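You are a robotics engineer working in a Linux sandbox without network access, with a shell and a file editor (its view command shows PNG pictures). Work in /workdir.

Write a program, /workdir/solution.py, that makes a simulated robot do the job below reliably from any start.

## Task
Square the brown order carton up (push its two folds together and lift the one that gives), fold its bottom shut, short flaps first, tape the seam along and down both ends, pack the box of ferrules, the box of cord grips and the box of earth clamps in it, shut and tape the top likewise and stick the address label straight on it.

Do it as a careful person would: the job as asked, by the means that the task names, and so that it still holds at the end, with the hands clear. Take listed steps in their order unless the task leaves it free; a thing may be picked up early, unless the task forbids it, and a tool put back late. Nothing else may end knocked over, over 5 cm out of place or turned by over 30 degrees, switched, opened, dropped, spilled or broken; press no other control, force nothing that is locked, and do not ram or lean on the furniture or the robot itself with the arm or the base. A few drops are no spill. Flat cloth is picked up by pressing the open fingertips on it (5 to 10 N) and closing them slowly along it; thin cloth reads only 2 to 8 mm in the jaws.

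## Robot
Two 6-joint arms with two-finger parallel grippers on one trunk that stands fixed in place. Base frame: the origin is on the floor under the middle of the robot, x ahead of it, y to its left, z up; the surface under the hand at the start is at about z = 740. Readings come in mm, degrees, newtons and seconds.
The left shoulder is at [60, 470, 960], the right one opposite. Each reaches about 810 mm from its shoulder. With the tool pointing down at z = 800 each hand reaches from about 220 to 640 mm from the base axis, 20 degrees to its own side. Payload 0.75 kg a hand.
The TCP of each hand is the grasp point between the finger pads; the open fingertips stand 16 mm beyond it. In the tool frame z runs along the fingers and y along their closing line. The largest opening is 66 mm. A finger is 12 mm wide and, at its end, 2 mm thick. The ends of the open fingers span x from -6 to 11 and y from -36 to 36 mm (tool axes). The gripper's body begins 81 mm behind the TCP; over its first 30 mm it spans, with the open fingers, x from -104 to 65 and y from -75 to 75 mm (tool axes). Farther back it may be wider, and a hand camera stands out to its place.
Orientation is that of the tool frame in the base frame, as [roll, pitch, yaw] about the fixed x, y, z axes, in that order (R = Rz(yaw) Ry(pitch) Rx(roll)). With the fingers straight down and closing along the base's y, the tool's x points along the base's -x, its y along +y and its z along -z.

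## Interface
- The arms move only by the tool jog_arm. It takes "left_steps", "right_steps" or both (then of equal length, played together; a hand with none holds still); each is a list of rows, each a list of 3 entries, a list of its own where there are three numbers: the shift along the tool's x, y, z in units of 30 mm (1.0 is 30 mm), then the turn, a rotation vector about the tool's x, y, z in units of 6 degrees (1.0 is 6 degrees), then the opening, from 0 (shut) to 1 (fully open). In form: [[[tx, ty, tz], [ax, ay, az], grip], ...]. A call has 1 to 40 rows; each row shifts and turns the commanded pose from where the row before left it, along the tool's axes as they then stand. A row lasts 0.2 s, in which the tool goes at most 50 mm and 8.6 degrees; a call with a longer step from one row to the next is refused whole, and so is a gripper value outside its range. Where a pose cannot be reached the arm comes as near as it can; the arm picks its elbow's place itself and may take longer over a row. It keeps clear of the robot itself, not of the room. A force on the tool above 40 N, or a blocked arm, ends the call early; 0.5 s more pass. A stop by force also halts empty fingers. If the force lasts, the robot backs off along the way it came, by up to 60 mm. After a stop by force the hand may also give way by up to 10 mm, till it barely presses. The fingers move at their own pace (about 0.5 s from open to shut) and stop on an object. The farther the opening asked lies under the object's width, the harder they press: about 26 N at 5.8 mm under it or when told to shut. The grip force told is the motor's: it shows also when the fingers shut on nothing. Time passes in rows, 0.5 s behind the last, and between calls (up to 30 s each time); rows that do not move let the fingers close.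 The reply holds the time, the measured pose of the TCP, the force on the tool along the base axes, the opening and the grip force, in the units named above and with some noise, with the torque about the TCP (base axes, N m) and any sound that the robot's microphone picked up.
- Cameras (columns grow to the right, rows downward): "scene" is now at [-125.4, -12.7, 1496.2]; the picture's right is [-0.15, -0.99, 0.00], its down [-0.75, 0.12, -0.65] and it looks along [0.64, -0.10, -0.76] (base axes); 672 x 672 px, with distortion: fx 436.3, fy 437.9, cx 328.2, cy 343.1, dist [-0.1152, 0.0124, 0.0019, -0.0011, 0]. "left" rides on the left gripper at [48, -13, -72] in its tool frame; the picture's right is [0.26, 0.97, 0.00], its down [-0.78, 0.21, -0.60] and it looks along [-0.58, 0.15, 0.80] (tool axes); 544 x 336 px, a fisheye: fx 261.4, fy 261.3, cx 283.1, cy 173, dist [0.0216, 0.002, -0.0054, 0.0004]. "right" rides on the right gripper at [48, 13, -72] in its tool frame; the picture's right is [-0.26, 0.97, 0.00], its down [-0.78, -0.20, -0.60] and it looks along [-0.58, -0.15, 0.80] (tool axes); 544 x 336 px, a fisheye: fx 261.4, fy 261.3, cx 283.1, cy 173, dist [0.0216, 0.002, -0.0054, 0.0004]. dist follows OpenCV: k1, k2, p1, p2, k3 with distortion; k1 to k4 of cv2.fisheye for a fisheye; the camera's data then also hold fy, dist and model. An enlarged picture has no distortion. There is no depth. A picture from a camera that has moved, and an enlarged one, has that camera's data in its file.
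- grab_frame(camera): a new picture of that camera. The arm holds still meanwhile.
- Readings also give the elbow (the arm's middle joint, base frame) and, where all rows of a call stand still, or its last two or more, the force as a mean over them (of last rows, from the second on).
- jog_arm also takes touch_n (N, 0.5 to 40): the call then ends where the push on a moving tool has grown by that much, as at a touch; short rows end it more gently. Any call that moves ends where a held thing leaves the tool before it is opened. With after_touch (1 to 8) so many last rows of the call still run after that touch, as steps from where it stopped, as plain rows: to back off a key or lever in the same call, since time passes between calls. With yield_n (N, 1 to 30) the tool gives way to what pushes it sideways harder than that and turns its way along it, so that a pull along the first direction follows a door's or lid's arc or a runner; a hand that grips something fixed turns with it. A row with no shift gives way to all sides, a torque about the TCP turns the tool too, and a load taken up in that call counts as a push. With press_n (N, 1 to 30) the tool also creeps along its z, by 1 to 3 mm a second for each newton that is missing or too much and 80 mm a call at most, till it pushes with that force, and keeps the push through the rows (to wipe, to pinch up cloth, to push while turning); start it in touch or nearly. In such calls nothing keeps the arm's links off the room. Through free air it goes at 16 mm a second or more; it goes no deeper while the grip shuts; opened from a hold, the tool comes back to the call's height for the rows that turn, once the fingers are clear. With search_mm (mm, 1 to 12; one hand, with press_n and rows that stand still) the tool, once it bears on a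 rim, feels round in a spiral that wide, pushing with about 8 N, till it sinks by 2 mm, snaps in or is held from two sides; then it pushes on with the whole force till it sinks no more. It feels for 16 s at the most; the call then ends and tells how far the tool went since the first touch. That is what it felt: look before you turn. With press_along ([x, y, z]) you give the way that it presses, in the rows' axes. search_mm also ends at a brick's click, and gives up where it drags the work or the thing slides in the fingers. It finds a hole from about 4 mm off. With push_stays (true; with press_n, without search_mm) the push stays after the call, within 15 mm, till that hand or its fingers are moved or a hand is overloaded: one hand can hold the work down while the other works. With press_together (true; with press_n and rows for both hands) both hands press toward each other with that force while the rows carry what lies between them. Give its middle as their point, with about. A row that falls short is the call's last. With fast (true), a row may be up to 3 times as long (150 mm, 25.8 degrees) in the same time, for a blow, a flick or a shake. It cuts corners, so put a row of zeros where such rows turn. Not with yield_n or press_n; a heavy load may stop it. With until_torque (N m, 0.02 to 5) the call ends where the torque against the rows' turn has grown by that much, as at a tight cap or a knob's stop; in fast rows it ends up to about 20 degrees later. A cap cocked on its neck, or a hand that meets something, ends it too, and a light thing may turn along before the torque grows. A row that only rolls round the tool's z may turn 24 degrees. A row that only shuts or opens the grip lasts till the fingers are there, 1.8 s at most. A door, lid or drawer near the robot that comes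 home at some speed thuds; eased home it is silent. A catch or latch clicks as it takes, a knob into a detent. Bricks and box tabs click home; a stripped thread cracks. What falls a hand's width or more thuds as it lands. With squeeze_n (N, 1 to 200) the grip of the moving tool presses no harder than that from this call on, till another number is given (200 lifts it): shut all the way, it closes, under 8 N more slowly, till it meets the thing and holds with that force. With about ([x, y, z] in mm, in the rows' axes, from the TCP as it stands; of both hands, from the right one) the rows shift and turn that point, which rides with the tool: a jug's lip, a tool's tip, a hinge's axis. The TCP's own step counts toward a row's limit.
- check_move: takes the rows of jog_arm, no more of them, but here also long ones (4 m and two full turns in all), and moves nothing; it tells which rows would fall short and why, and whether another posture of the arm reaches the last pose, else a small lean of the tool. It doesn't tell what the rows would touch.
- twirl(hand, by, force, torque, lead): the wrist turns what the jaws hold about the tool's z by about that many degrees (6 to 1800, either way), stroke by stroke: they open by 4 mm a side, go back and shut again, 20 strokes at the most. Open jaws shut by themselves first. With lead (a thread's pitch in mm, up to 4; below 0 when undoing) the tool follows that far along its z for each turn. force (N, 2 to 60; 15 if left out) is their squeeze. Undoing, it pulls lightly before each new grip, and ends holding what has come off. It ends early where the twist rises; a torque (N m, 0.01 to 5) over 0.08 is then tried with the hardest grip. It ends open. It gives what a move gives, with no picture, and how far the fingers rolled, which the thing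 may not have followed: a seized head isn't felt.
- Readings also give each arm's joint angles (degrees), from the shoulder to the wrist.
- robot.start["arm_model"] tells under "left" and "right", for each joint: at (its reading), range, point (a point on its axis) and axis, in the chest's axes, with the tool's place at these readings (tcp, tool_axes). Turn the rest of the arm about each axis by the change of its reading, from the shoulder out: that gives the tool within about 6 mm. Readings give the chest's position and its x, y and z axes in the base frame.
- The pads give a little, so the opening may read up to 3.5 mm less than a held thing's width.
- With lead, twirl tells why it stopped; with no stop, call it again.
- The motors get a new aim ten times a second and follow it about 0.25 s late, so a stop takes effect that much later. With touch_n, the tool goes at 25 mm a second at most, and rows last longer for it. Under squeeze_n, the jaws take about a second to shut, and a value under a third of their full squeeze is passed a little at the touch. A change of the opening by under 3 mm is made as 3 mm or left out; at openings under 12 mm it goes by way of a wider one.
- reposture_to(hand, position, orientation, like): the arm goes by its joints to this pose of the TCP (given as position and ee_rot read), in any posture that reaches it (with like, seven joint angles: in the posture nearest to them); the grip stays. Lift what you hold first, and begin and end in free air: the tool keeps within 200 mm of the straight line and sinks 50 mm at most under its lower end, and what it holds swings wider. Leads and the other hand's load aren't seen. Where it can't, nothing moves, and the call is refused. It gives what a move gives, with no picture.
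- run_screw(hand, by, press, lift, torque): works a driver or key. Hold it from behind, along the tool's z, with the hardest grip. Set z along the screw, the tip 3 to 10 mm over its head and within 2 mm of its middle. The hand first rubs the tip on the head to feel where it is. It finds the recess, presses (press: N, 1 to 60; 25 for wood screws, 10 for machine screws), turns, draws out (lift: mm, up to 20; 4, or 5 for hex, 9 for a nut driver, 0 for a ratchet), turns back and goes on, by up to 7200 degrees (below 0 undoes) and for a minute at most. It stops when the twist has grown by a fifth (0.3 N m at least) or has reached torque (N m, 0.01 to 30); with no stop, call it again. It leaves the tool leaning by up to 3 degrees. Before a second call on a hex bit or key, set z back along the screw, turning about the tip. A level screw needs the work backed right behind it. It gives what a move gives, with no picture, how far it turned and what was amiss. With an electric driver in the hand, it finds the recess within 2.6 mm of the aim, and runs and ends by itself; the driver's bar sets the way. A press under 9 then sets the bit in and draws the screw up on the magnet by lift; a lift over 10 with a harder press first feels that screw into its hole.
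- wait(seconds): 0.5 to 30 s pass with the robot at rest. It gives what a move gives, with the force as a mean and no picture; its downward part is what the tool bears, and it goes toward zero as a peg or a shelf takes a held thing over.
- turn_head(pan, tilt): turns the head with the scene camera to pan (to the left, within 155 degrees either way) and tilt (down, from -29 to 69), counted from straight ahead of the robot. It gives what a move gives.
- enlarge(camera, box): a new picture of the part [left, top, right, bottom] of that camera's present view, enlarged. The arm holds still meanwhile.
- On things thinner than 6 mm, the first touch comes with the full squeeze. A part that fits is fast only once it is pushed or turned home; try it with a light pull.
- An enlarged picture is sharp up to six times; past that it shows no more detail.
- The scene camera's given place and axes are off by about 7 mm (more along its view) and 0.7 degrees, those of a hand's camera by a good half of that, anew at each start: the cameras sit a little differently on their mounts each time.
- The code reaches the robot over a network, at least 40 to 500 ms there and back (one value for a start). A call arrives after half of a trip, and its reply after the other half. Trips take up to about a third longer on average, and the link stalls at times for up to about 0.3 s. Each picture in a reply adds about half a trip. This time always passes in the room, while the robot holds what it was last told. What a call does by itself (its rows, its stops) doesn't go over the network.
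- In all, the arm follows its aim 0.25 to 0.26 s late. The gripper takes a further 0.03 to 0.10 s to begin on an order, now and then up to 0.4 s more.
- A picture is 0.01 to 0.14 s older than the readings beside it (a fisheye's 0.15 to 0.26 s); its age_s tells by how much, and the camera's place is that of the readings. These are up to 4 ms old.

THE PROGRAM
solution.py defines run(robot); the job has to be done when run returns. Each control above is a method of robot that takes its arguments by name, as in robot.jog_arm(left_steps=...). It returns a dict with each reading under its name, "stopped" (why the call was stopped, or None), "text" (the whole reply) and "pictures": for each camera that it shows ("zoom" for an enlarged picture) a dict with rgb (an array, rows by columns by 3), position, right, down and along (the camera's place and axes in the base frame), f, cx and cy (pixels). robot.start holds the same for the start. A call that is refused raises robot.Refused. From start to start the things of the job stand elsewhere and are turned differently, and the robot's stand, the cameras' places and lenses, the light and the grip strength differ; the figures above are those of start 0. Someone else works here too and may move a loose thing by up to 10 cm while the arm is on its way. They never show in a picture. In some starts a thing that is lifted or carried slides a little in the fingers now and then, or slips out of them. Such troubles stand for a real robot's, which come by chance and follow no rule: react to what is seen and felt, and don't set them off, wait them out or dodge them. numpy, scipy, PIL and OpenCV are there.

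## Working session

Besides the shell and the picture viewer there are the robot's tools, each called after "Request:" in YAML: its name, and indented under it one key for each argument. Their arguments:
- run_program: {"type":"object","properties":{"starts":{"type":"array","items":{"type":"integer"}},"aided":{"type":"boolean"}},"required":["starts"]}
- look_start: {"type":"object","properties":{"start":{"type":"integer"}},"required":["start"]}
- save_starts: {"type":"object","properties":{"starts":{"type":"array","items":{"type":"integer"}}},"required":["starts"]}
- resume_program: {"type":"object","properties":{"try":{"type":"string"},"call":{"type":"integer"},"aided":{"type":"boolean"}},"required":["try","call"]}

Start 0 reads:
clock: 0.0
left_position: [335.3, 109.0, 1001.6]
left_ee_rot: [179.2, -0.5, 179.9]
left_contact_force: [1.3, -0.5, 0.6]
left_moment: [0.02, 0.01, -0.03]
left_grip_width: 66.0
left_gripper_force: 0.1
left_joint angles: [52.7, 19.9, 0.0, 73.9, 0.0, 87.1, 52.5]
left_elbow: [156.1, 344.1, 1221.8]
right_position: [459.4, -331.6, 1014.7]
right_ee_rot: [-179.8, -0.7, 180.0]
right_contact_force: [-0.2, 0.2, -0.8]
right_moment: [-0.01, 0.0, -0.02]
right_grip_width: 66.0
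right_gripper_force: 0.0
right_joint angles: [19.1, 13.1, 0.0, 81.5, 0.0, 86.2, 19.0]
right_elbow: [178.9, -429.0, 1239.1]
chest position: [0.0, 0.1, 959.9]
chest axes: [[1.0, 0.0004, 0.0], [-0.0004, 1.0, 0.0], [0.0, 0.0, 1.0]]
head pan, tilt: [-8.8, 49.7]
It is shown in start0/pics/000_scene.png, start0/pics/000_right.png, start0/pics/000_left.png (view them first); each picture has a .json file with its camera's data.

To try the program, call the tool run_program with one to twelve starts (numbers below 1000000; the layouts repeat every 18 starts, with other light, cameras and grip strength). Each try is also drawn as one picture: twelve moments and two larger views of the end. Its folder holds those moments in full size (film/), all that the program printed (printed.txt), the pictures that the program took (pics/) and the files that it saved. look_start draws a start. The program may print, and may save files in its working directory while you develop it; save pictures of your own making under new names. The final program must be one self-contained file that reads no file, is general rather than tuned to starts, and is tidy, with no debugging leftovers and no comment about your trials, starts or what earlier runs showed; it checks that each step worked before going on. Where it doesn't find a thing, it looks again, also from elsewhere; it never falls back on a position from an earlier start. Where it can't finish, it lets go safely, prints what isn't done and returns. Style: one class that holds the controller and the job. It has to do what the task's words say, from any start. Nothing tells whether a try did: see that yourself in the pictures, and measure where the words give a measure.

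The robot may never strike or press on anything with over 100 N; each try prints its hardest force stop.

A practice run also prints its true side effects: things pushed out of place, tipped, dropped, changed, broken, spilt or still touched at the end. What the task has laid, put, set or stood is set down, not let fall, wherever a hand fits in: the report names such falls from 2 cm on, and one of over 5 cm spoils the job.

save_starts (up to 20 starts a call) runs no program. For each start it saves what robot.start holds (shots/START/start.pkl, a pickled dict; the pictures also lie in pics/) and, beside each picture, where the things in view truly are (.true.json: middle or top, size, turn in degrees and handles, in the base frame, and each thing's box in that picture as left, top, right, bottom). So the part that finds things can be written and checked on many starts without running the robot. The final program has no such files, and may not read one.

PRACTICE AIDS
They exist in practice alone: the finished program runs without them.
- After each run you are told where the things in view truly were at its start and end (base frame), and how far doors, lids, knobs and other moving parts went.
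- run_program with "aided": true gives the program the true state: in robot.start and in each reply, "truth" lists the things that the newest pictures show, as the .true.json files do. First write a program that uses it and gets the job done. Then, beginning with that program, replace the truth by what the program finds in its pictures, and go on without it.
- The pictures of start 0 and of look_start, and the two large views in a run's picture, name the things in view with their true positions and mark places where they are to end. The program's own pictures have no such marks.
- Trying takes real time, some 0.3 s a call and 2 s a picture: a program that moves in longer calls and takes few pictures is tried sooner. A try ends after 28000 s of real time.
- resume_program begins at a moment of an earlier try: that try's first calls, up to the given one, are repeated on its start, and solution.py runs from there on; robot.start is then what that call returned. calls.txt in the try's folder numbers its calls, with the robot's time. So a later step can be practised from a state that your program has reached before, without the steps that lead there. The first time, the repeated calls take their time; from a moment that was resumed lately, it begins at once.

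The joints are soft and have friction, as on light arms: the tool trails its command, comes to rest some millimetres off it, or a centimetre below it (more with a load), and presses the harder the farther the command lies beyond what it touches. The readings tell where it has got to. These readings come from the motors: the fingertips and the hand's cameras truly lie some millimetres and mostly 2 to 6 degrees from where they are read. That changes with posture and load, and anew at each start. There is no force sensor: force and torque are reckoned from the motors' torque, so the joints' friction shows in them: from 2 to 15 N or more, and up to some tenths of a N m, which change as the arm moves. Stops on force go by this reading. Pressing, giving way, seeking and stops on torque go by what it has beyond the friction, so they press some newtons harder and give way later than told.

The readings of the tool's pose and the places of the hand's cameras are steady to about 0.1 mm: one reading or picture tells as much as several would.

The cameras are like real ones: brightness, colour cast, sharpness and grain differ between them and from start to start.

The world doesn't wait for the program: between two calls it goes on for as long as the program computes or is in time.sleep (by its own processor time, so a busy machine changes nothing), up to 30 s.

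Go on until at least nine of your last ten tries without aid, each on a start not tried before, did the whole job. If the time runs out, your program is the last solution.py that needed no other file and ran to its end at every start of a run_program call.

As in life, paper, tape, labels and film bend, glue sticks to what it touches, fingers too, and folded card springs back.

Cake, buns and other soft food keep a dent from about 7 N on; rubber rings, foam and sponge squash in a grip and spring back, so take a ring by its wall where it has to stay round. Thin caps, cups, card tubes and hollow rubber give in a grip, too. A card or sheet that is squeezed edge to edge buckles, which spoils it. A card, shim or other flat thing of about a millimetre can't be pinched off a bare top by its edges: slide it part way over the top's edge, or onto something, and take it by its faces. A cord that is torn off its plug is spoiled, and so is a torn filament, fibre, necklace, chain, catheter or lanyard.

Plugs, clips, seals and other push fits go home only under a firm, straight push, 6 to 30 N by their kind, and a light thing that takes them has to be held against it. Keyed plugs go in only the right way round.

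```bash
cd /workdir; ls -laR . | head -50; nproc; free -g; python3 -V
```

```text
.:
total 16
drwxr-xr-x  4 agent agent 4096 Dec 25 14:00 .
drwxr-xr-x 22 root  root  4096 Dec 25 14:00 ..
drwxr-xr-x  2 agent agent 4096 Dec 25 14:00 pics
drwxr-xr-x  3 agent agent 4096 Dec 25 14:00 start0

./pics:
total 8
drwxr-xr-x 2 agent agent 4096 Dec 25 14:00 .
drwxr-xr-x 4 agent agent 4096 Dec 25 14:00 ..

./start0:
total 12
drwxr-xr-x 3 agent agent 4096 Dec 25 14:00 .
drwxr-xr-x 4 agent agent 4096 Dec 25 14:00 ..
drwxr-xr-x 2 agent agent 4096 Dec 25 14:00 pics

./start0/pics:
total 1164
drwxr-xr-x 2 agent agent   4096 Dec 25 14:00 .
drwxr-xr-x 3 agent agent   4096 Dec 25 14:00 ..
-rw-r--r-- 1 agent agent    268 Jan  1  1970 000_left.json
-rw-r--r-- 1 agent agent 270859 Jan  1  1970 000_left.png
-rw-r--r-- 1 agent agent    273 Jan  1  1970 000_right.json
-rw-r--r-- 1 agent agent 290978 Jan  1  1970 000_right.png
-rw-r--r-- 1 agent agent    276 Jan  1  1970 000_scene.json
-rw-r--r-- 1 agent agent 600809 Jan  1  1970 000_scene.png
2
               total        used        free      shared  buff/cache   available
Mem:               3           0           3           0           0           3
Swap:              0           0           0
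Python 3.13.15
```

View /workdir/start0/pics/000_scene.png

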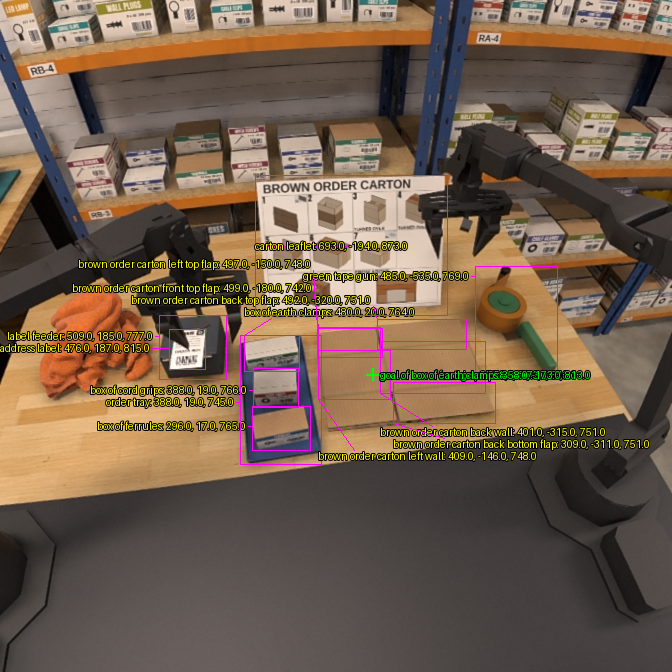

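View /workdir/start0/pics/000_right.png

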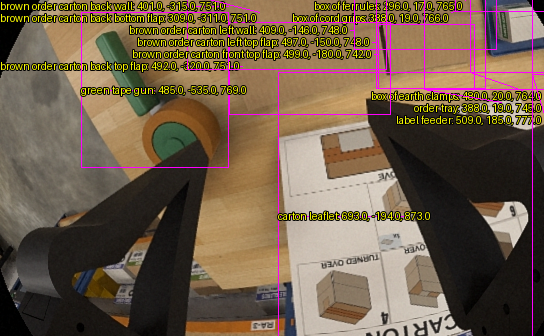

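View /workdir/start0/pics/000_left.png

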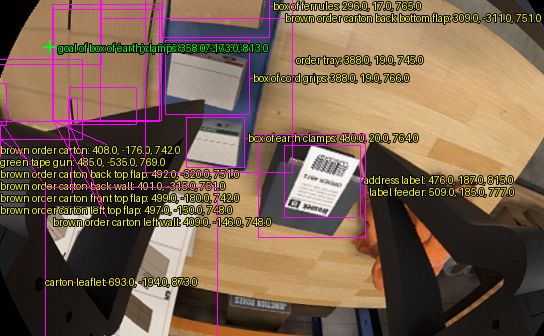

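Request:
save_starts:
  starts: [0,1,2,3,4,5,6,7,8,9,10,11,12,13,14,15,16,17]

```text
shots/0: start.pkl, pics/000_scene.true.json, pics/000_right.true.json, pics/000_left.true.json
shots/1: start.pkl, pics/000_scene.true.json, pics/000_right.true.json, pics/000_left.true.json
shots/2: start.pkl, pics/000_scene.true.json, pics/000_right.true.json, pics/000_left.true.json
shots/3: start.pkl, pics/000_scene.true.json, pics/000_right.true.json, pics/000_left.true.json
shots/4: start.pkl, pics/000_scene.true.json, pics/000_right.true.json, pics/000_left.true.json
shots/5: start.pkl, pics/000_scene.true.json, pics/000_right.true.json, pics/000_left.true.json
shots/6: start.pkl, pics/000_scene.true.json, pics/000_right.true.json, pics/000_left.true.json
shots/7: start.pkl, pics/000_scene.true.json, pics/000_right.true.json, pics/000_left.true.json
shots/8: start.pkl, pics/000_scene.true.json, pics/000_right.true.json, pics/000_left.true.json
shots/9: start.pkl, pics/000_scene.true.json, pics/000_right.true.json, pics/000_left.true.json
shots/10: start.pkl, pics/000_scene.true.json, pics/000_right.true.json, pics/000_left.true.json
shots/11: start.pkl, pics/000_scene.true.json, pics/000_right.true.json, pics/000_left.true.json
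shots/12: start.pkl, pics/000_scene.true.json, pics/000_right.true.json, pics/000_left.true.json
shots/13: start.pkl, pics/000_scene.true.json, pics/000_right.true.json, pics/000_left.true.json
shots/14: start.pkl, pics/000_scene.true.json, pics/000_right.true.json, pics/000_left.true.json
shots/15: start.pkl, pics/000_scene.true.json, pics/000_right.true.json, pics/000_left.true.json
shots/16: start.pkl, pics/000_scene.true.json, pics/000_right.true.json, pics/000_left.true.json
shots/17: start.pkl, pics/000_scene.true.json, pics/000_right.true.json, pics/000_left.true.json
```

```bash
cd /workdir; cat start0/pics/*.json; ls -R shots | head -30; pip list 2>/dev/null
```

```text
{"position": [287.4, 95.2, 1074.8], "right": [-0.2539, 0.9672, 0.0138], "down": [0.781, 0.1966, 0.5928], "along": [0.5706, 0.1613, -0.8053], "f": 261.4, "cx": 283.1, "cy": 173.0, "fy": 261.3, "dist": [0.0216, 0.002, -0.0054, 0.0004], "model": "fisheye", "age_s": 0.19}{"position": [411.2, -320.0, 1088.3], "right": [0.2548, 0.9669, -0.0077], "down": [0.7826, -0.2016, 0.5889], "along": [0.568, -0.1561, -0.8081], "f": 261.4, "cx": 283.1, "cy": 173.0, "fy": 261.3, "dist": [0.0216, 0.002, -0.0054, 0.0004], "model": "fisheye", "age_s": 0.218}{"position": [-125.4, -12.7, 1496.2], "right": [-0.1527, -0.9883, 0.0], "down": [-0.7541, 0.1165, -0.6464], "along": [0.6388, -0.0987, -0.763], "f": 436.3, "cx": 328.2, "cy": 343.1, "fy": 437.9, "dist": [-0.1152, 0.0124, 0.0019, -0.0011, 0], "model": "radial", "age_s": 0.024}shots:
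0
1
10
11
12
13
14
15
16
17
2
3
4
5
6
7
8
9

shots/0:
pics
start.pkl

shots/0/pics:
000_left.json
000_left.png
000_left.true.json
000_right.json
000_right.png
```

```bash
cd /workdir; python3 -c "
import json,pickle
d=json.load(open('shots/0/pics/000_scene.true.json'))
for t in d: print(t) if isinstance(d,list) else print(t,d[t])
s=pickle.load(open('shots/0/start.pkl','rb'))
for k,v in s.items():
    if k!='pictures': print(k,v)
for k,v in s['pictures'].items(): print(k,{a:b for a,b in v.items() if a!='rgb'})
"; python3 -c "
import cv2,scipy,numpy,PIL; print(cv2.__version__,scipy.__version__,numpy.__version__,PIL.__version__)"; python3 -c "import matplotlib"; python3 -c "import mujoco"
```

```text
time_s 0.0
things [{'name': 'brown order carton', 'centre': [408.0, -176.0, 742.0], 'size': [200.0, 111.0, 4.0], 'yaw': -93.0, 'tilt': 0, 'foot_top_z': [740.0, 743.0]}, {'name': 'box of ferrules', 'centre': [296.0, 17.0, 765.0], 'size': [100.0, 50.0, 42.0], 'yaw': -86.0, 'tilt': 0, 'foot_top_z': [744.0, 786.0], 'box': [252, 406, 310, 450]}, {'name': 'brown order carton inside', 'top': [358.0, -173.0, 813.0], 'size': [188.0, 128.0], 'yaw': -93.0}, {'name': 'box of cord grips', 'centre': [388.0, 19.0, 766.0], 'size': [85.0, 55.0, 45.0], 'yaw': -93.0, 'tilt': 0, 'foot_top_z': [744.0, 789.0], 'box': [253, 368, 298, 407]}, {'name': 'box of earth clamps', 'centre': [480.0, 20.0, 764.0], 'size': [110.0, 48.0, 40.0], 'yaw': -87.0, 'tilt': 0, 'foot_top_z': [744.0, 784.0], 'box': [244, 335, 299, 371]}, {'name': 'address label', 'centre': [476.0, 187.0, 815.0], 'size': [64.0, 100.0, 0.0], 'yaw': -93.0, 'tilt': 0, 'foot_top_z': [814.0, 816.0], 'box': [169, 329, 205, 369]}, {'name': 'brown order carton back top flap', 'centre': [492.0, -320.0, 751.0], 'handles': [[519.0, -321.0, 751.0]],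 'moves': 'turns', 'axis': [0.05, 1.0, 0.0], 'pivot': [456.0, -318.0, 751.0], 'now': 0.0, 'shut_open': [90.0, 0.0], 'box': [377, 319, 466, 349]}, {'name': 'brown order carton back wall', 'centre': [401.0, -315.0, 751.0], 'moves': 'turns', 'axis': [-1.0, 0.05, 0.0], 'pivot': [396.0, -415.0, 749.0], 'now': 178.0, 'shut_open': [90.0, 0.0], 'box': [380, 341, 485, 393]}, {'name': 'order tray', 'centre': [388.0, 19.0, 745.0], 'size': [140.0, 290.0, 11.0], 'yaw': -89.0, 'tilt': 0, 'foot_top_z': [740.0, 751.0], 'box': [240, 335, 321, 464]}, {'name': 'label feeder', 'centre': [509.0, 185.0, 777.0], 'size': [120.0, 118.0, 75.0], 'yaw': -93.0, 'tilt': 0, 'foot_top_z': [740.0, 815.0], 'box': [159, 315, 226, 379]}, {'name': 'brown order carton back bottom flap', 'centre': [309.0, -311.0, 751.0], 'handles': [[281.0, -342.0, 751.0]], 'moves': 'turns', 'axis': [-0.05, -1.0, 0.0], 'pivot': [345.0, -312.0, 751.0], 'now': 0.0, 'shut_open': [90.0, 0.0], 'box': [393, 382, 495, 423]}, {'name': 'brown order carton front top flap', 'centre': [499.0, -180.0, 742.0], 'handles': [[526.0, -182.0, 742.0]], 'moves': 'turns', 'axis': [-0.05, -1.0, 0.0], 'pivot': [463.0, -178.0, 742.0], 'now': 0.0, 'shut_open': [90.0, 0.0], 'box': [318, 328, 382, 357]}, {'name': 'green tape gun', 'centre': [485.0, -535.0, 769.0], 'size': [307.0, 125.0, 58.0], 'yaw': 3.0, 'tilt': 0, 'foot_top_z': [740.0, 798.0], 'handles': [[392.0, -556.0, 769.0]], 'box': [475, 266, 557, 375]}, {'name': 'brown order carton left top flap', 'centre': [497.0, -150.0, 748.0], 'handles': [[524.0, -151.0, 748.0]], 'moves': 'turns', 'axis': [0.05, 1.0, -0.03], 'pivot': [461.0, -148.0, 748.0], 'now': 0.0, 'shut_open': [90.0, 0.0], 'box': [317, 327, 380, 357]}, {'name': 'carton leaflet', 'centre': [693.0, -194.0, 873.0], 'size': [420.0, 193.0, 265.0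], 'yaw': -95.0, 'tilt': 0, 'foot_top_z': [740.0, 1005.0], 'box': [255, 175, 447, 315]}, {'name': 'brown order carton left wall', 'centre': [409.0, -146.0, 748.0], 'moves': 'turns', 'axis': [-1.0, 0.05, 0.0], 'pivot': [406.0, -215.0, 749.0], 'now': 2.0, 'shut_open': [90.0, 0.0], 'box': [318, 350, 390, 399]}]
stopped None
text clock: 0.0
left_position: [335.3, 109.0, 1001.6]
left_ee_rot: [179.2, -0.5, 179.9]
left_contact_force: [1.3, -0.5, 0.6]
left_moment: [0.02, 0.01, -0.03]
left_grip_width: 66.0
left_gripper_force: 0.1
left_joint angles: [52.7, 19.9, 0.0, 73.9, 0.0, 87.1, 52.5]
left_elbow: [156.1, 344.1, 1221.8]
right_position: [459.4, -331.6, 1014.7]
right_ee_rot: [-179.8, -0.7, 180.0]
right_contact_force: [-0.2, 0.2, -0.8]
right_moment: [-0.01, 0.0, -0.02]
right_grip_width: 66.0
right_gripper_force: 0.0
right_joint angles: [19.1, 13.1, 0.0, 81.5, 0.0, 86.2, 19.0]
right_elbow: [178.9, -429.0, 1239.1]
chest position: [0.0, 0.1, 959.9]
chest axes: [[1.0, 0.0004, 0.0], [-0.0004, 1.0, 0.0], [0.0, 0.0, 1.0]]
head pan, tilt: [-8.8, 49.7]
clock 0.0
left_position [335.3, 109.0, 1001.6]
left_ee_rot [179.2, -0.5, 179.9]
left_contact_force [1.3, -0.5, 0.6]
left_moment [0.02, 0.01, -0.03]
left_grip_width 66.0
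left_gripper_force 0.1
left_joint angles [52.7, 19.9, 0.0, 73.9, 0.0, 87.1, 52.5]
left_elbow [156.1, 344.1, 1221.8]
right_position [459.4, -331.6, 1014.7]
right_ee_rot [-179.8, -0.7, 180.0]
right_contact_force [-0.2, 0.2, -0.8]
right_moment [-0.01, 0.0, -0.02]
right_grip_width 66.0
right_gripper_force 0.0
right_joint angles [19.1, 13.1, 0.0, 81.5, 0.0, 86.2, 19.0]
right_elbow [178.9, -429.0, 1239.1]
chest position [0.0, 0.1, 959.9]
chest axes [[1.0, 0.0004, 0.0], [-0.0004, 1.0, 0.0], [0.0, 0.0, 1.0]]
head pan, tilt [-8.8, 49.7]
arm_model {'left': {'at': [52.71, 19.94, 0.0, 73.95, 0.0, 87.07, 52.48], 'range': [[-175.0, 175.0], [-104.0, 70.0], [0.0, 0.0], [2.0, 178.0], [-175.0, 175.0], [-105.0, 126.0], [-175.0, 175.0]], 'point': [[60.0, 470.0, -48.0], [60.0, 470.0, 0.0], [60.0, 470.0, 0.0], [155.9, 344.1, 261.7], [276.8, 185.3, 248.1], [337.3, 106.0, 241.4], [336.2, 107.4, 136.6]], 'axis': [[0.0, 0.0, -1.0], [0.7955, 0.6059, 0.0], [0.0, 0.0, 0.0], [0.7955, 0.6059, 0.0], [-0.6045, 0.7937, 0.0678], [0.7955, 0.6059, 0.0], [0.0102, -0.0133, 0.9999]], 'slides': [False, False, False, False, False, False, False], 'tcp': [335.3, 108.6, 41.6], 'tool_axes': [[-1.0, 0.003, 0.0094], [0.0031, 0.9999, 0.0133], [-0.0094, 0.0133, -0.9999]]}, 'right': {'at': [19.09, 13.13, 0.0, 81.52, 0.04, 86.15, 19.04], 'range': [[-175.0, 175.0], [-104.0, 70.0], [0.0, 0.0], [2.0, 178.0], [-175.0, 175.0], [-105.0, 126.0], [-175.0, 175.0]], 'point': [[60.0, -470.0, -48.1], [60.0, -470.0, 0.0], [60.0, -470.0, 0.0], [179.2, -428.8, 278.6], [367.6, -363.6, 262.4], [461.8, -331.0, 254.3], [460.4, -331.4, 149.6]], 'axis': [[0.0, 0.0, 1.0], [-0.327, 0.945, 0.0], [0.0, 0.0, 0.0], [-0.327, 0.945, 0.0], [0.9419, 0.3259, -0.081], [-0.3269, 0.9451, 0.0007], [-0.0134, -0.0039, -0.9999]], 'slides': [False, False, False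, False, False, False, False], 'tcp': [459.2, -331.8, 54.6], 'tool_axes': [[-0.9999, 0.0001, 0.0126], [0.0, 1.0, -0.0039], [-0.0126, -0.0039, -0.9999]]}}
scene {'position': array([-125.4,  -12.7, 1496.2]), 'right': array([-0.1527, -0.9883,  0.    ]), 'down': array([-0.7541,  0.1165, -0.6464]), 'along': array([ 0.6388, -0.0987, -0.763 ]), 'f': 436.3, 'cx': 328.2, 'cy': 343.1, 'fy': 437.9, 'dist': array([-0.1152,  0.0124,  0.0019, -0.0011,  0.    ]), 'model': 'radial', 'age_s': 0.024}
right {'position': array([ 411.2, -320. , 1088.3]), 'right': array([ 0.2548,  0.9669, -0.0077]), 'down': array([ 0.7826, -0.2016,  0.5889]), 'along': array([ 0.568 , -0.1561, -0.8081]), 'f': 261.4, 'cx': 283.1, 'cy': 173.0, 'fy': 261.3, 'dist': array([ 0.0216,  0.002 , -0.0054,  0.0004]), 'model': 'fisheye', 'age_s': 0.218}
left {'position': array([ 287.4,   95.2, 1074.8]), 'right': array([-0.2539,  0.9672,  0.0138]), 'down': array([0.781 , 0.1966, 0.5928]), 'along': array([ 0.5706,  0.1613, -0.8053]), 'f': 261.4, 'cx': 283.1, 'cy': 173.0, 'fy': 261.3, 'dist': array([ 0.0216,  0.002 , -0.0054,  0.0004]), 'model': 'fisheye', 'age_s': 0.19}
4.12.0 1.16.1 2.3.5 12.3.0Traceback (most recent call last):
  File "<string>", line 1, in <module>
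    import matplotlib
ModuleNotFoundError: No module named 'matplotlib'
```

View /workdir/shots/0/pics/000_scene.png

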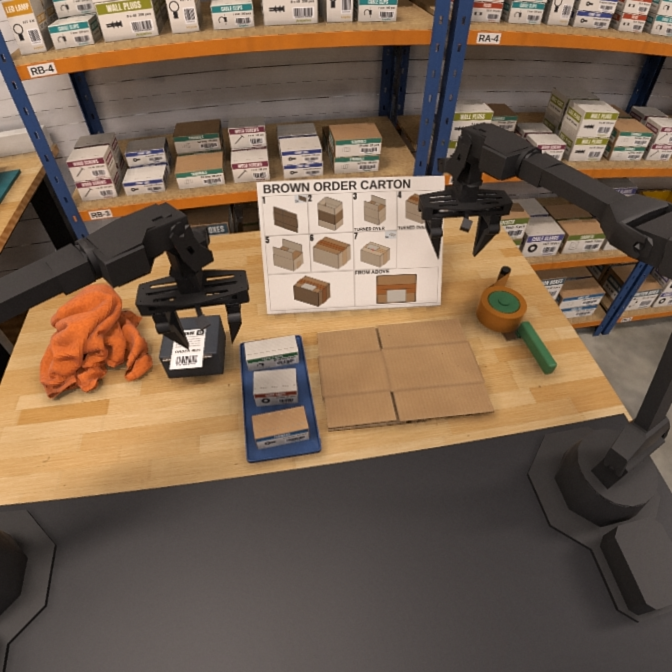

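```bash
cd /workdir; mkdir -p v; python3 -c "
import cv2,numpy as np
for k in range(2):
    ims=[cv2.imread(f'shots/{i}/pics/000_scene.png')[130:560] for i in range(k*9,k*9+9)]
    m=np.vstack([np.hstack(ims[r*3:r*3+3]) for r in range(3)])
    cv2.imwrite(f'v/m{k}.png',m)
"
python3 -c "
import json
for i in range(18):
    d=json.load(open(f'shots/{i}/pics/000_scene.true.json'))['things']
    print(i)
    for t in d:
        if 'size' in t: print('   ',t['name'],t.get('centre',t.get('top')),t['size'],t['yaw'],t.get('handles',''))
" | head -150
```

```text
0
    brown order carton [408.0, -176.0, 742.0] [200.0, 111.0, 4.0] -93.0 
    box of ferrules [296.0, 17.0, 765.0] [100.0, 50.0, 42.0] -86.0 
    brown order carton inside [358.0, -173.0, 813.0] [188.0, 128.0] -93.0 
    box of cord grips [388.0, 19.0, 766.0] [85.0, 55.0, 45.0] -93.0 
    box of earth clamps [480.0, 20.0, 764.0] [110.0, 48.0, 40.0] -87.0 
    address label [476.0, 187.0, 815.0] [64.0, 100.0, 0.0] -93.0 
    order tray [388.0, 19.0, 745.0] [140.0, 290.0, 11.0] -89.0 
    label feeder [509.0, 185.0, 777.0] [120.0, 118.0, 75.0] -93.0 
    green tape gun [485.0, -535.0, 769.0] [307.0, 125.0, 58.0] 3.0 [[392.0, -556.0, 769.0]]
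    carton leaflet [693.0, -194.0, 873.0] [420.0, 193.0, 265.0] -95.0 
1
    brown order carton [436.0, -50.0, 742.0] [200.0, 111.0, 4.0] -93.0 
    box of ferrules [349.0, 165.0, 765.0] [100.0, 50.0, 42.0] -87.0 
    brown order carton inside [386.0, -48.0, 813.0] [188.0, 128.0] -93.0 
    box of cord grips [441.0, 165.0, 766.0] [85.0, 55.0, 45.0] -94.0 
    box of earth clamps [533.0, 165.0, 764.0] [110.0, 48.0, 40.0] -88.0 
    address label [519.0, 340.0, 815.0] [64.0, 100.0, 0.0] -106.0 
    order tray [441.0, 165.0, 745.0] [140.0, 290.0, 11.0] -90.0 
    green tape gun [459.0, -390.0, 769.0] [307.0, 125.0, 58.0] 14.0 [[372.0, -428.0, 769.0]]
2
    box of ferrules [350.0, 125.0, 765.0] [100.0, 50.0, 42.0] -87.0 
    brown order carton inside [411.0, -90.0, 813.0] [188.0, 128.0] -91.0 
    box of cord grips [442.0, 125.0, 766.0] [85.0, 55.0, 45.0] -94.0 
    box of earth clamps [534.0, 126.0, 764.0] [110.0, 48.0, 40.0] -88.0 
    address label [511.0, 276.0, 815.0] [64.0, 100.0, 0.0] -90.0 
    order tray [442.0, 125.0, 745.0] [140.0, 290.0, 11.0] -90.0 
    label feeder [544.0, 277.0, 777.0] [120.0, 118.0, 75.0] -90.0 
3
    brown order carton [385.0, -100.0, 742.0] [200.0, 111.0, 4.0] -75.0 
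    box of ferrules [299.0, 115.0, 765.0] [100.0, 50.0, 42.0] -87.0 
    brown order carton inside [337.0, -113.0, 813.0] [188.0, 128.0] -75.0 
    box of cord grips [391.0, 115.0, 766.0] [85.0, 55.0, 45.0] -94.0 
    box of earth clamps [483.0, 115.0, 764.0] [110.0, 48.0, 40.0] -88.0 
    address label [470.0, 266.0, 815.0] [64.0, 100.0, 0.0] -87.0 
    order tray [391.0, 115.0, 745.0] [140.0, 290.0, 11.0] -90.0 
    label feeder [503.0, 268.0, 777.0] [120.0, 118.0, 75.0] -87.0 
4
    box of ferrules [399.0, 15.0, 765.0] [100.0, 50.0, 42.0] -87.0 
    brown order carton inside [464.0, -184.0, 813.0] [188.0, 128.0] -88.0 
    box of cord grips [491.0, 15.0, 766.0] [85.0, 55.0, 45.0] -94.0 
    box of earth clamps [583.0, 15.0, 764.0] [110.0, 48.0, 40.0] -88.0 
    address label [609.0, 164.0, 815.0] [64.0, 100.0, 0.0] -86.0 
    order tray [491.0, 15.0, 745.0] [140.0, 290.0, 11.0] -90.0 
    carton leaflet [787.0, -183.0, 873.0] [420.0, 193.0, 265.0] -80.0 
    green tape gun [590.0, -551.0, 769.0] [307.0, 125.0, 58.0] 3.0 [[498.0, -574.0, 769.0]]
5
    brown order carton [473.0, -53.0, 742.0] [200.0, 111.0, 4.0] -110.0 
    box of ferrules [562.0, 168.0, 765.0] [100.0, 50.0, 42.0] 92.0 
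    brown order carton inside [427.0, -36.0, 813.0] [188.0, 128.0] -110.0 
    box of cord grips [470.0, 170.0, 766.0] [85.0, 55.0, 45.0] 85.0 
    box of earth clamps [378.0, 173.0, 764.0] [110.0, 48.0, 40.0] 91.0 
    address label [459.0, 330.0, 815.0] [64.0, 100.0, 0.0] -90.0 
    label feeder [492.0, 330.0, 777.0] [120.0, 118.0, 75.0] -90.0 
    order tray [470.0, 170.0, 745.0] [140.0, 290.0, 11.0] 89.0 
6
    brown order carton [427.0, -99.0, 742.0] [200.0, 111.0, 4.0] -91.0 
    box of ferrules [524.0, 105.0, 765.0] [100.0, 50.0, 42.0] 97.0 
    brown order carton inside [377.0, -98.0, 813.0] [188.0, 128.0] -91.0 
    box of cord grips [432.0, 98.0, 766.0] [85.0, 55.0, 45.0] 90.0 
    box of earth clamps [340.0, 91.0, 764.0] [110.0, 48.0, 40.0] 96.0 
    address label [454.0, 275.0, 815.0] [64.0, 100.0, 0.0] -91.0 
    label feeder [487.0, 274.0, 777.0] [120.0, 118.0, 75.0] -91.0 
    order tray [432.0, 98.0, 745.0] [140.0, 290.0, 11.0] 94.0 
7
    box of ferrules [299.0, 65.0, 765.0] [100.0, 50.0, 42.0] -87.0 
    brown order carton inside [399.0, -137.0, 813.0] [188.0, 128.0] -95.0 
    box of cord grips [391.0, 65.0, 766.0] [85.0, 55.0, 45.0] -94.0 
    box of earth clamps [483.0, 65.0, 764.0] [110.0, 48.0, 40.0] -88.0 
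    address label [477.0, 228.0, 815.0] [64.0, 100.0, 0.0] -87.0 
    order tray [391.0, 65.0, 745.0] [140.0, 290.0, 11.0] -90.0 
    label feeder [510.0, 230.0, 777.0] [120.0, 118.0, 75.0] -87.0 
    green tape gun [421.0, -535.0, 769.0] [307.0, 125.0, 58.0] 1.0 [[328.0, -554.0, 769.0]]
8
    brown order carton [483.0, -46.0, 742.0] [200.0, 111.0, 4.0] -95.0 
    box of ferrules [349.0, 167.0, 765.0] [100.0, 50.0, 42.0] -83.0 
    brown order carton inside [433.0, -42.0, 813.0] [188.0, 128.0] -95.0 
    box of cord grips [441.0, 173.0, 766.0] [85.0, 55.0, 45.0] -90.0 
    box of earth clamps [533.0, 178.0, 764.0] [110.0, 48.0, 40.0] -84.0 
    address label [542.0, 338.0, 815.0] [64.0, 100.0, 0.0] -90.0 
    label feeder [575.0, 338.0, 777.0] [120.0, 118.0, 75.0] -90.0 
    order tray [441.0, 173.0, 745.0] [140.0, 290.0, 11.0] -86.0 
9
    brown order carton [414.0, -98.0, 742.0] [200.0, 111.0, 4.0] -88.0 
    box of ferrules [299.0, 115.0, 765.0] [100.0, 50.0, 42.0] -87.0 
    brown order carton inside [365.0, -99.0, 813.0] [188.0, 128.0] -88.0 
    box of cord grips [391.0, 115.0, 766.0] [85.0, 55.0, 45.0] -94.0 
    box of earth clamps [483.0, 115.0, 764.0] [110.0, 48.0, 40.0] -88.0 
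    address label [495.0, 262.0, 815.0] [64.0, 100.0, 0.0] -91.0 
    order tray [391.0, 115.0, 745.0] [140.0, 290.0, 11.0] -90.0 
    label feeder [528.0, 262.0, 777.0] [120.0, 118.0, 75.0] -91.0 
10
    box of ferrules [359.0, 42.0, 765.0] [100.0, 50.0, 42.0] -88.0 
    brown order carton inside [331.0, -151.0, 813.0] [188.0, 128.0] -91.0 
    box of cord grips [451.0, 41.0, 766.0] [85.0, 55.0, 45.0] -95.0 
    box of earth clamps [543.0, 40.0, 764.0] [110.0, 48.0, 40.0] -89.0 
    address label [509.0, 208.0, 815.0] [64.0, 100.0, 0.0] -97.0 
    green tape gun [486.0, -535.0, 769.0] [307.0, 125.0, 58.0] -1.0 [[392.0, -551.0, 769.0]]
    carton leaflet [750.0, -195.0, 873.0] [420.0, 193.0, 265.0] -96.0 
11
    brown order carton [381.0, -2.0, 742.0] [200.0, 111.0, 4.0] -110.0 
    box of ferrules [299.0, 215.0, 765.0] [100.0, 50.0, 42.0] -87.0 
    brown order carton inside [335.0, 15.0, 813.0] [188.0, 128.0] -110.0 
    box of cord grips [391.0, 215.0, 766.0] [85.0, 55.0, 45.0] -94.0 
    box of earth clamps [483.0, 215.0, 764.0] [110.0, 48.0, 40.0] -88.0 
    address label [508.0, 385.0, 815.0] [64.0, 100.0, 0.0] -93.0 
    label feeder [541.0, 383.0, 777.0] [120.0, 118.0, 75.0] -93.0 
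    order tray [391.0, 215.0, 745.0] [140.0, 290.0, 11.0] -90.0 
12
    brown order carton [454.0, -141.0, 742.0] [200.0, 111.0, 4.0] -79.0 
    box of ferrules [346.0, 65.0, 765.0] [100.0, 50.0, 42.0] -87.0 
    brown order carton inside [405.0, -150.0, 813.0] [188.0, 128.0] -79.0 
    box of cord grips [438.0, 64.0, 766.0] [85.0, 55.0, 45.0] -94.0 
    box of earth clamps [530.0, 64.0, 764.0] [110.0, 48.0, 40.0] -88.0 
    address label [511.0, 224.0, 815.0] [64.0, 100.0, 0.0] -59.0 
    order tray [438.0, 64.0, 745.0] [140.0, 290.0, 11.0] -90.0 
    label feeder [540.0, 241.0, 777.0] [120.0, 118.0, 75.0] -59.0 
13
    brown order carton [391.0, -241.0, 742.0] [200.0, 111.0, 4.0] -111.0 
    box of ferrules [285.0, -22.0, 765.0] [100.0, 50.0, 42.0] -88.0 
    brown order carton inside [345.0, -223.0, 813.0] [188.0, 128.0] -111.0 
    box of cord grips [377.0, -23.0, 766.0] [85.0, 55.0, 45.0] -95.0 
    box of earth clamps [469.0, -24.0, 764.0] [110.0, 48.0, 40.0] -89.0 
    address label [437.0, 147.0, 815.0] [64.0, 100.0, 0.0] -96.0 
    order tray [377.0, -23.0, 745.0] [140.0, 290.0, 11.0] -91.0 
    label feeder [470.0, 143.0, 777.0] [120.0, 118.0, 75.0] -96.0 
14
    brown order carton [411.0, -51.0, 742.0] [200.0, 111.0, 4.0] -80.0 
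    box of ferrules [302.0, 181.0, 765.0] [100.0, 50.0, 42.0] -90.0 
    brown order carton inside [362.0, -60.0, 813.0] [188.0, 128.0] -80.0 
    box of cord grips [394.0, 177.0, 766.0] [85.0, 55.0, 45.0] -97.0 
    box of earth clamps [485.0, 172.0, 764.0] [110.0, 48.0, 40.0] -91.0 
    address label [466.0, 345.0, 815.0] [64.0, 100.0, 0.0] -100.0 
    order tray [394.0, 177.0, 745.0] [140.0, 290.0, 11.0] -93.0 
    label feeder [499.0, 339.0, 777.0] [120.0, 118.0, 75.0] -100.0 
15
    box of ferrules [364.0, 35.0, 765.0] [100.0, 50.0, 42.0] 1.0 
    brown order carton inside [474.0, -144.0, 813.0] [188.0, 128.0] -102.0 
    box of cord grips [367.0, 127.0, 766.0] [85.0, 55.0, 45.0] -6.0 
    box of earth clamps [371.0, 218.0, 764.0] [110.0, 48.0, 40.0] 0.0 
    address label [555.0, 250.0, 815.0] [64.0, 100.0, 0.0] -101.0 
    order tray [367.0, 127.0, 745.0] [140.0, 290.0, 11.0] -2.0 
    label feeder [587.0, 243.0, 777.0] [120.0, 118.0, 75.0] -101.0 
    green tape gun [446.0, -512.0, 769.0] [307.0, 125.0, 58.0] 7.0 [[356.0, -541.0, 769.0]]
16
    brown order carton [395.0, -191.0, 742.0] [200.0, 111.0, 4.0] -98.0 
    box of ferrules [299.0, 15.0, 765.0] [100.0, 50.0, 42.0] -87.0 
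    brown order carton inside [345.0, -185.0, 813.0] [188.0, 128.0] -98.0 
    box of cord grips [391.0, 15.0, 766.0] [85.0, 55.0, 45.0] -94.0 
    box of earth clamps [483.0, 15.0, 764.0] [110.0, 48.0, 40.0] -88.0 
```

View /workdir/v/m0.png

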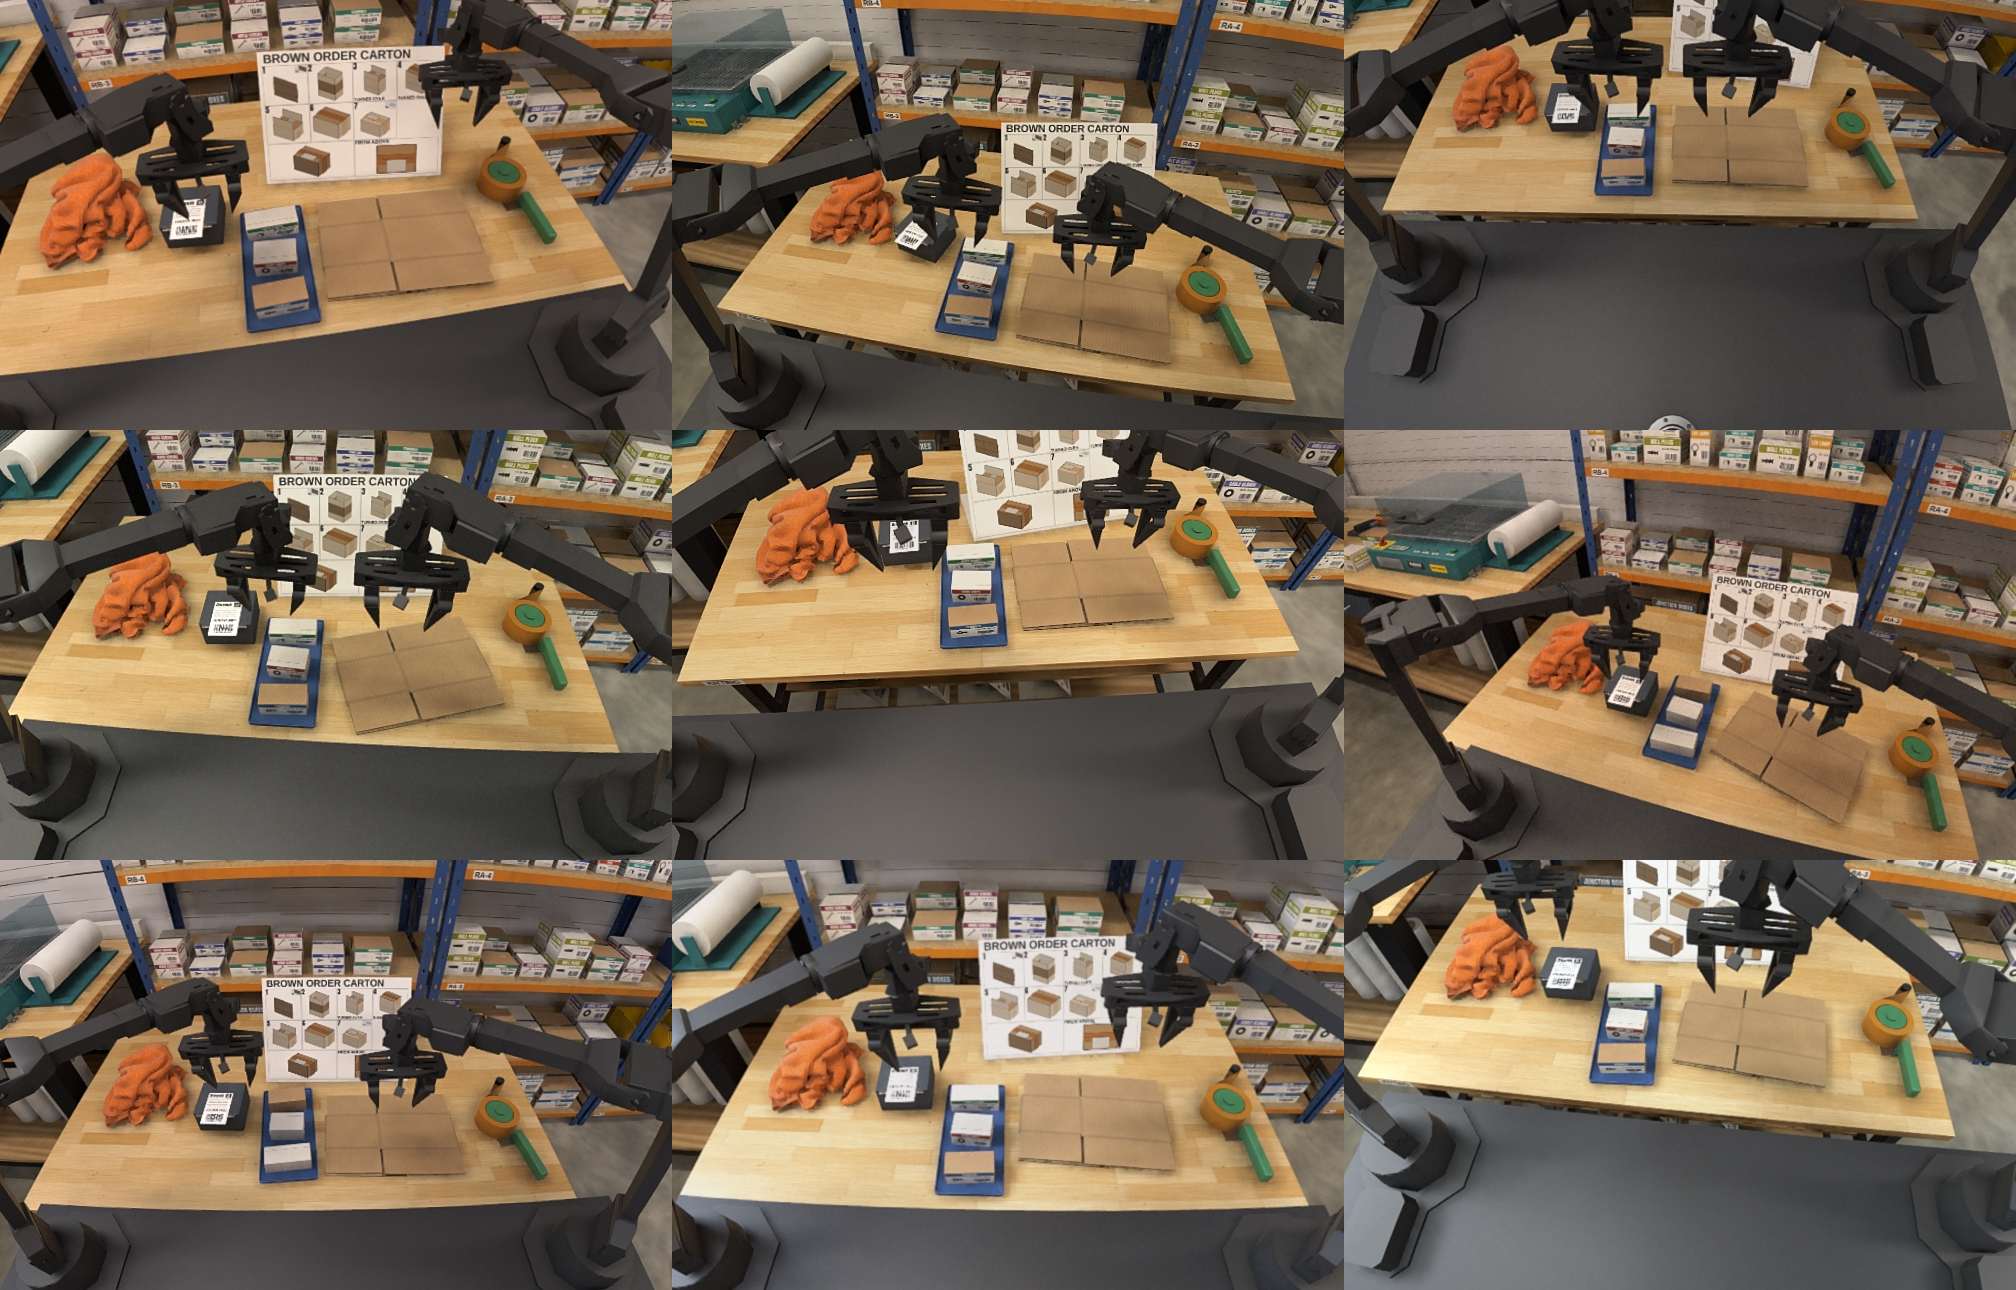

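View /workdir/v/m1.png

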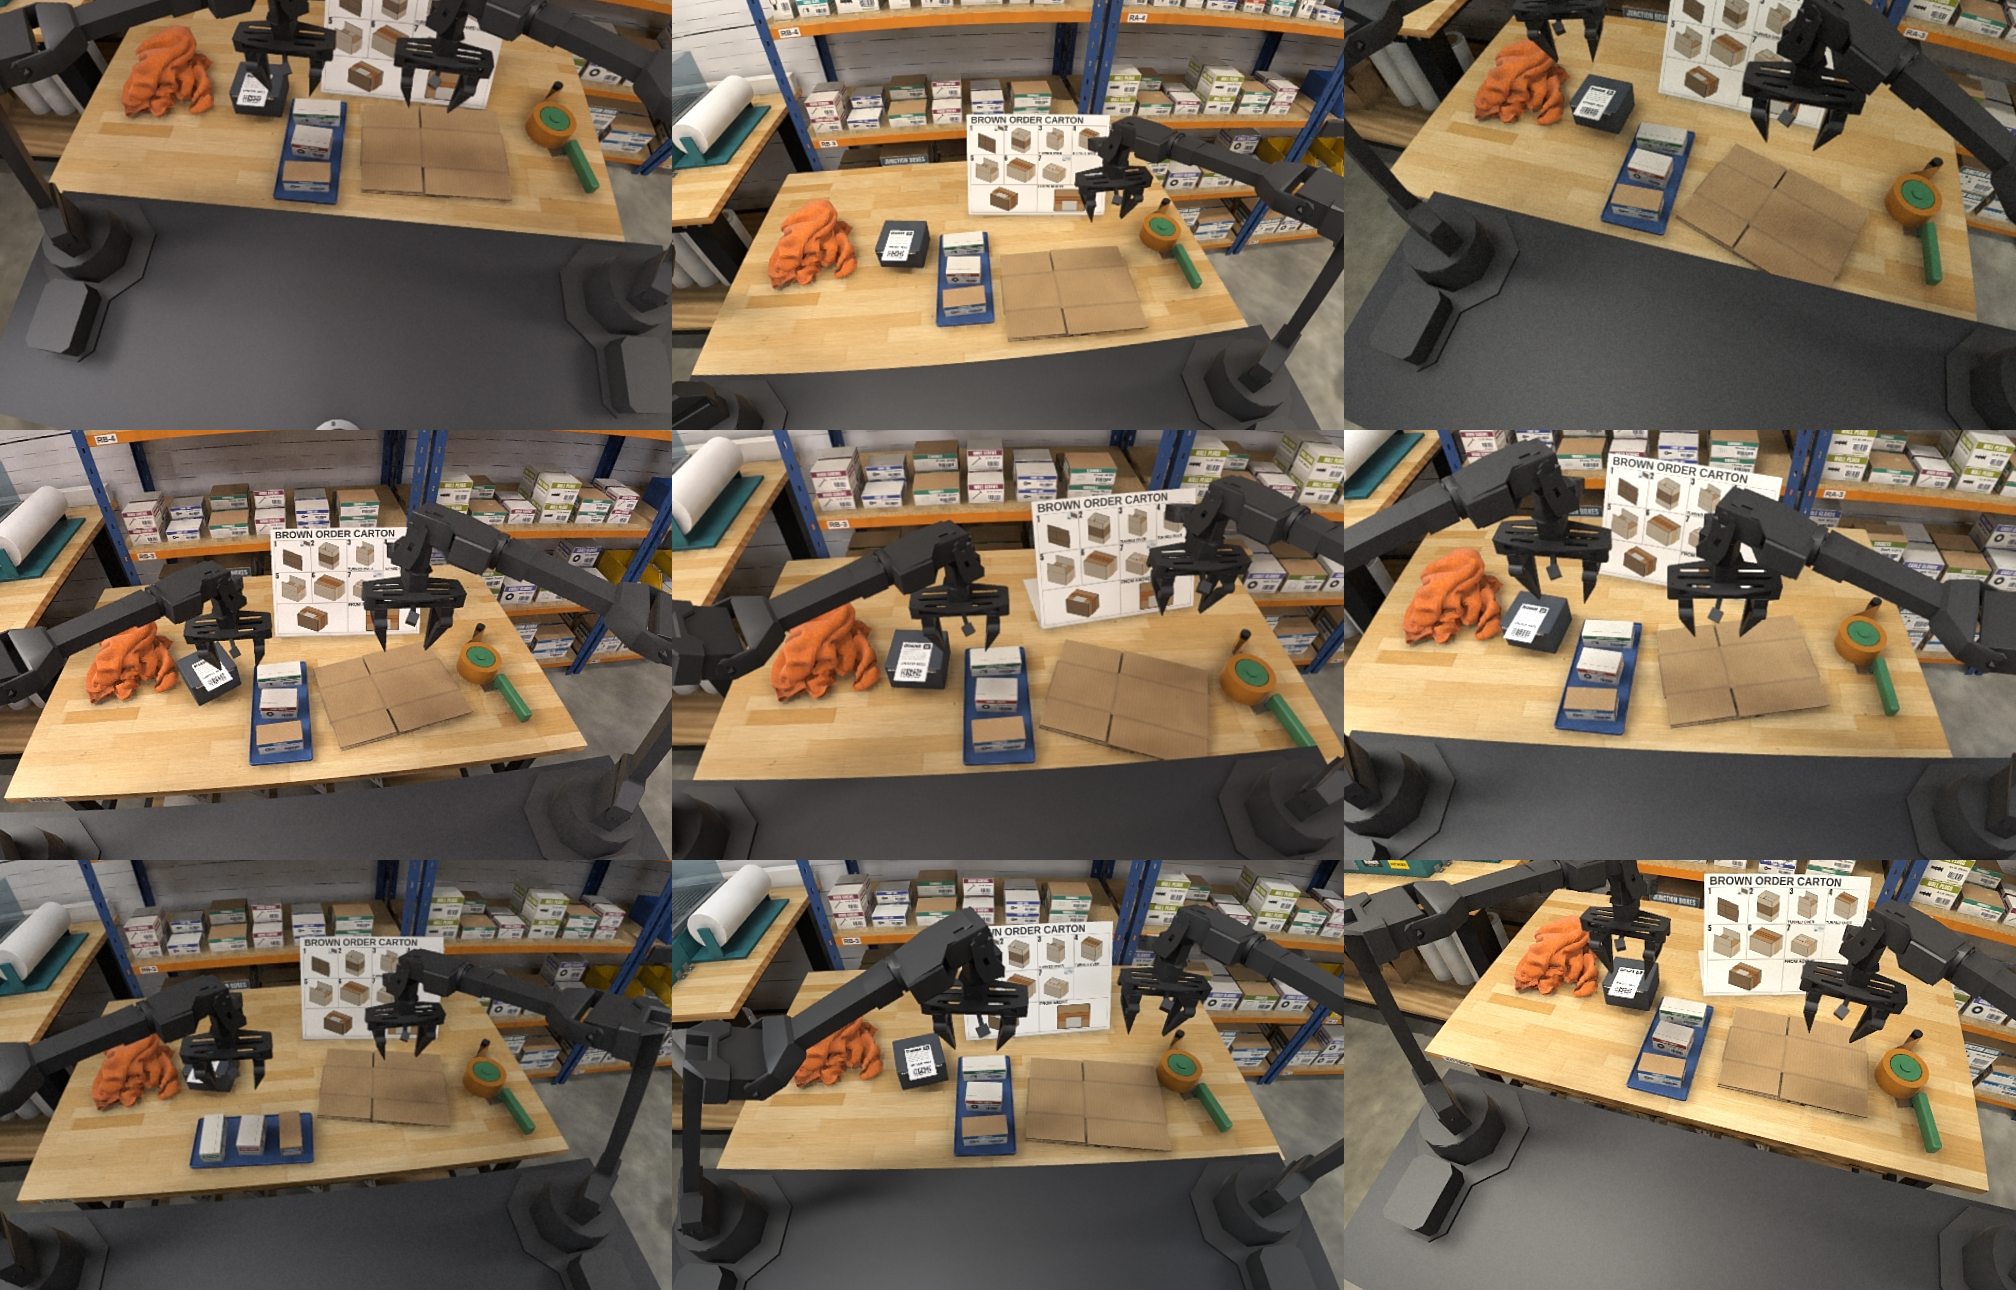

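```bash
cd /workdir; cat > solution.py <<'EOF'
import numpy as np, os, sys, time
def run(robot):
    print(os.getcwd(), os.listdir('.'), __file__ if '__file__' in globals() else None)
    print([m for m in dir(robot) if not m.startswith('_')])
    r=robot.jog_arm(left_steps=[[[0,1,-0.3],[0,0,0],1]]*10, right_steps=[[[0.5,-0.3,-0.5],[0,0,0],1]]*10)
    print(r['text']); print(r.keys(), r['pictures'].keys())
    r=robot.grab_frame(camera='scene')
    for box in ([250,165,450,320],[255,175,355,275],[345,172,448,275],[265,230,448,315],[465,260,577,380],[150,295,250,395],[310,305,500,435],[230,330,340,470]):
        r=robot.enlarge(camera='scene',box=box)
        print(r['text'])
        print({k:(v if k!='rgb' else v.shape) for k,v in r['pictures']['zoom'].items()})
EOF
```

```text
(no output)
```

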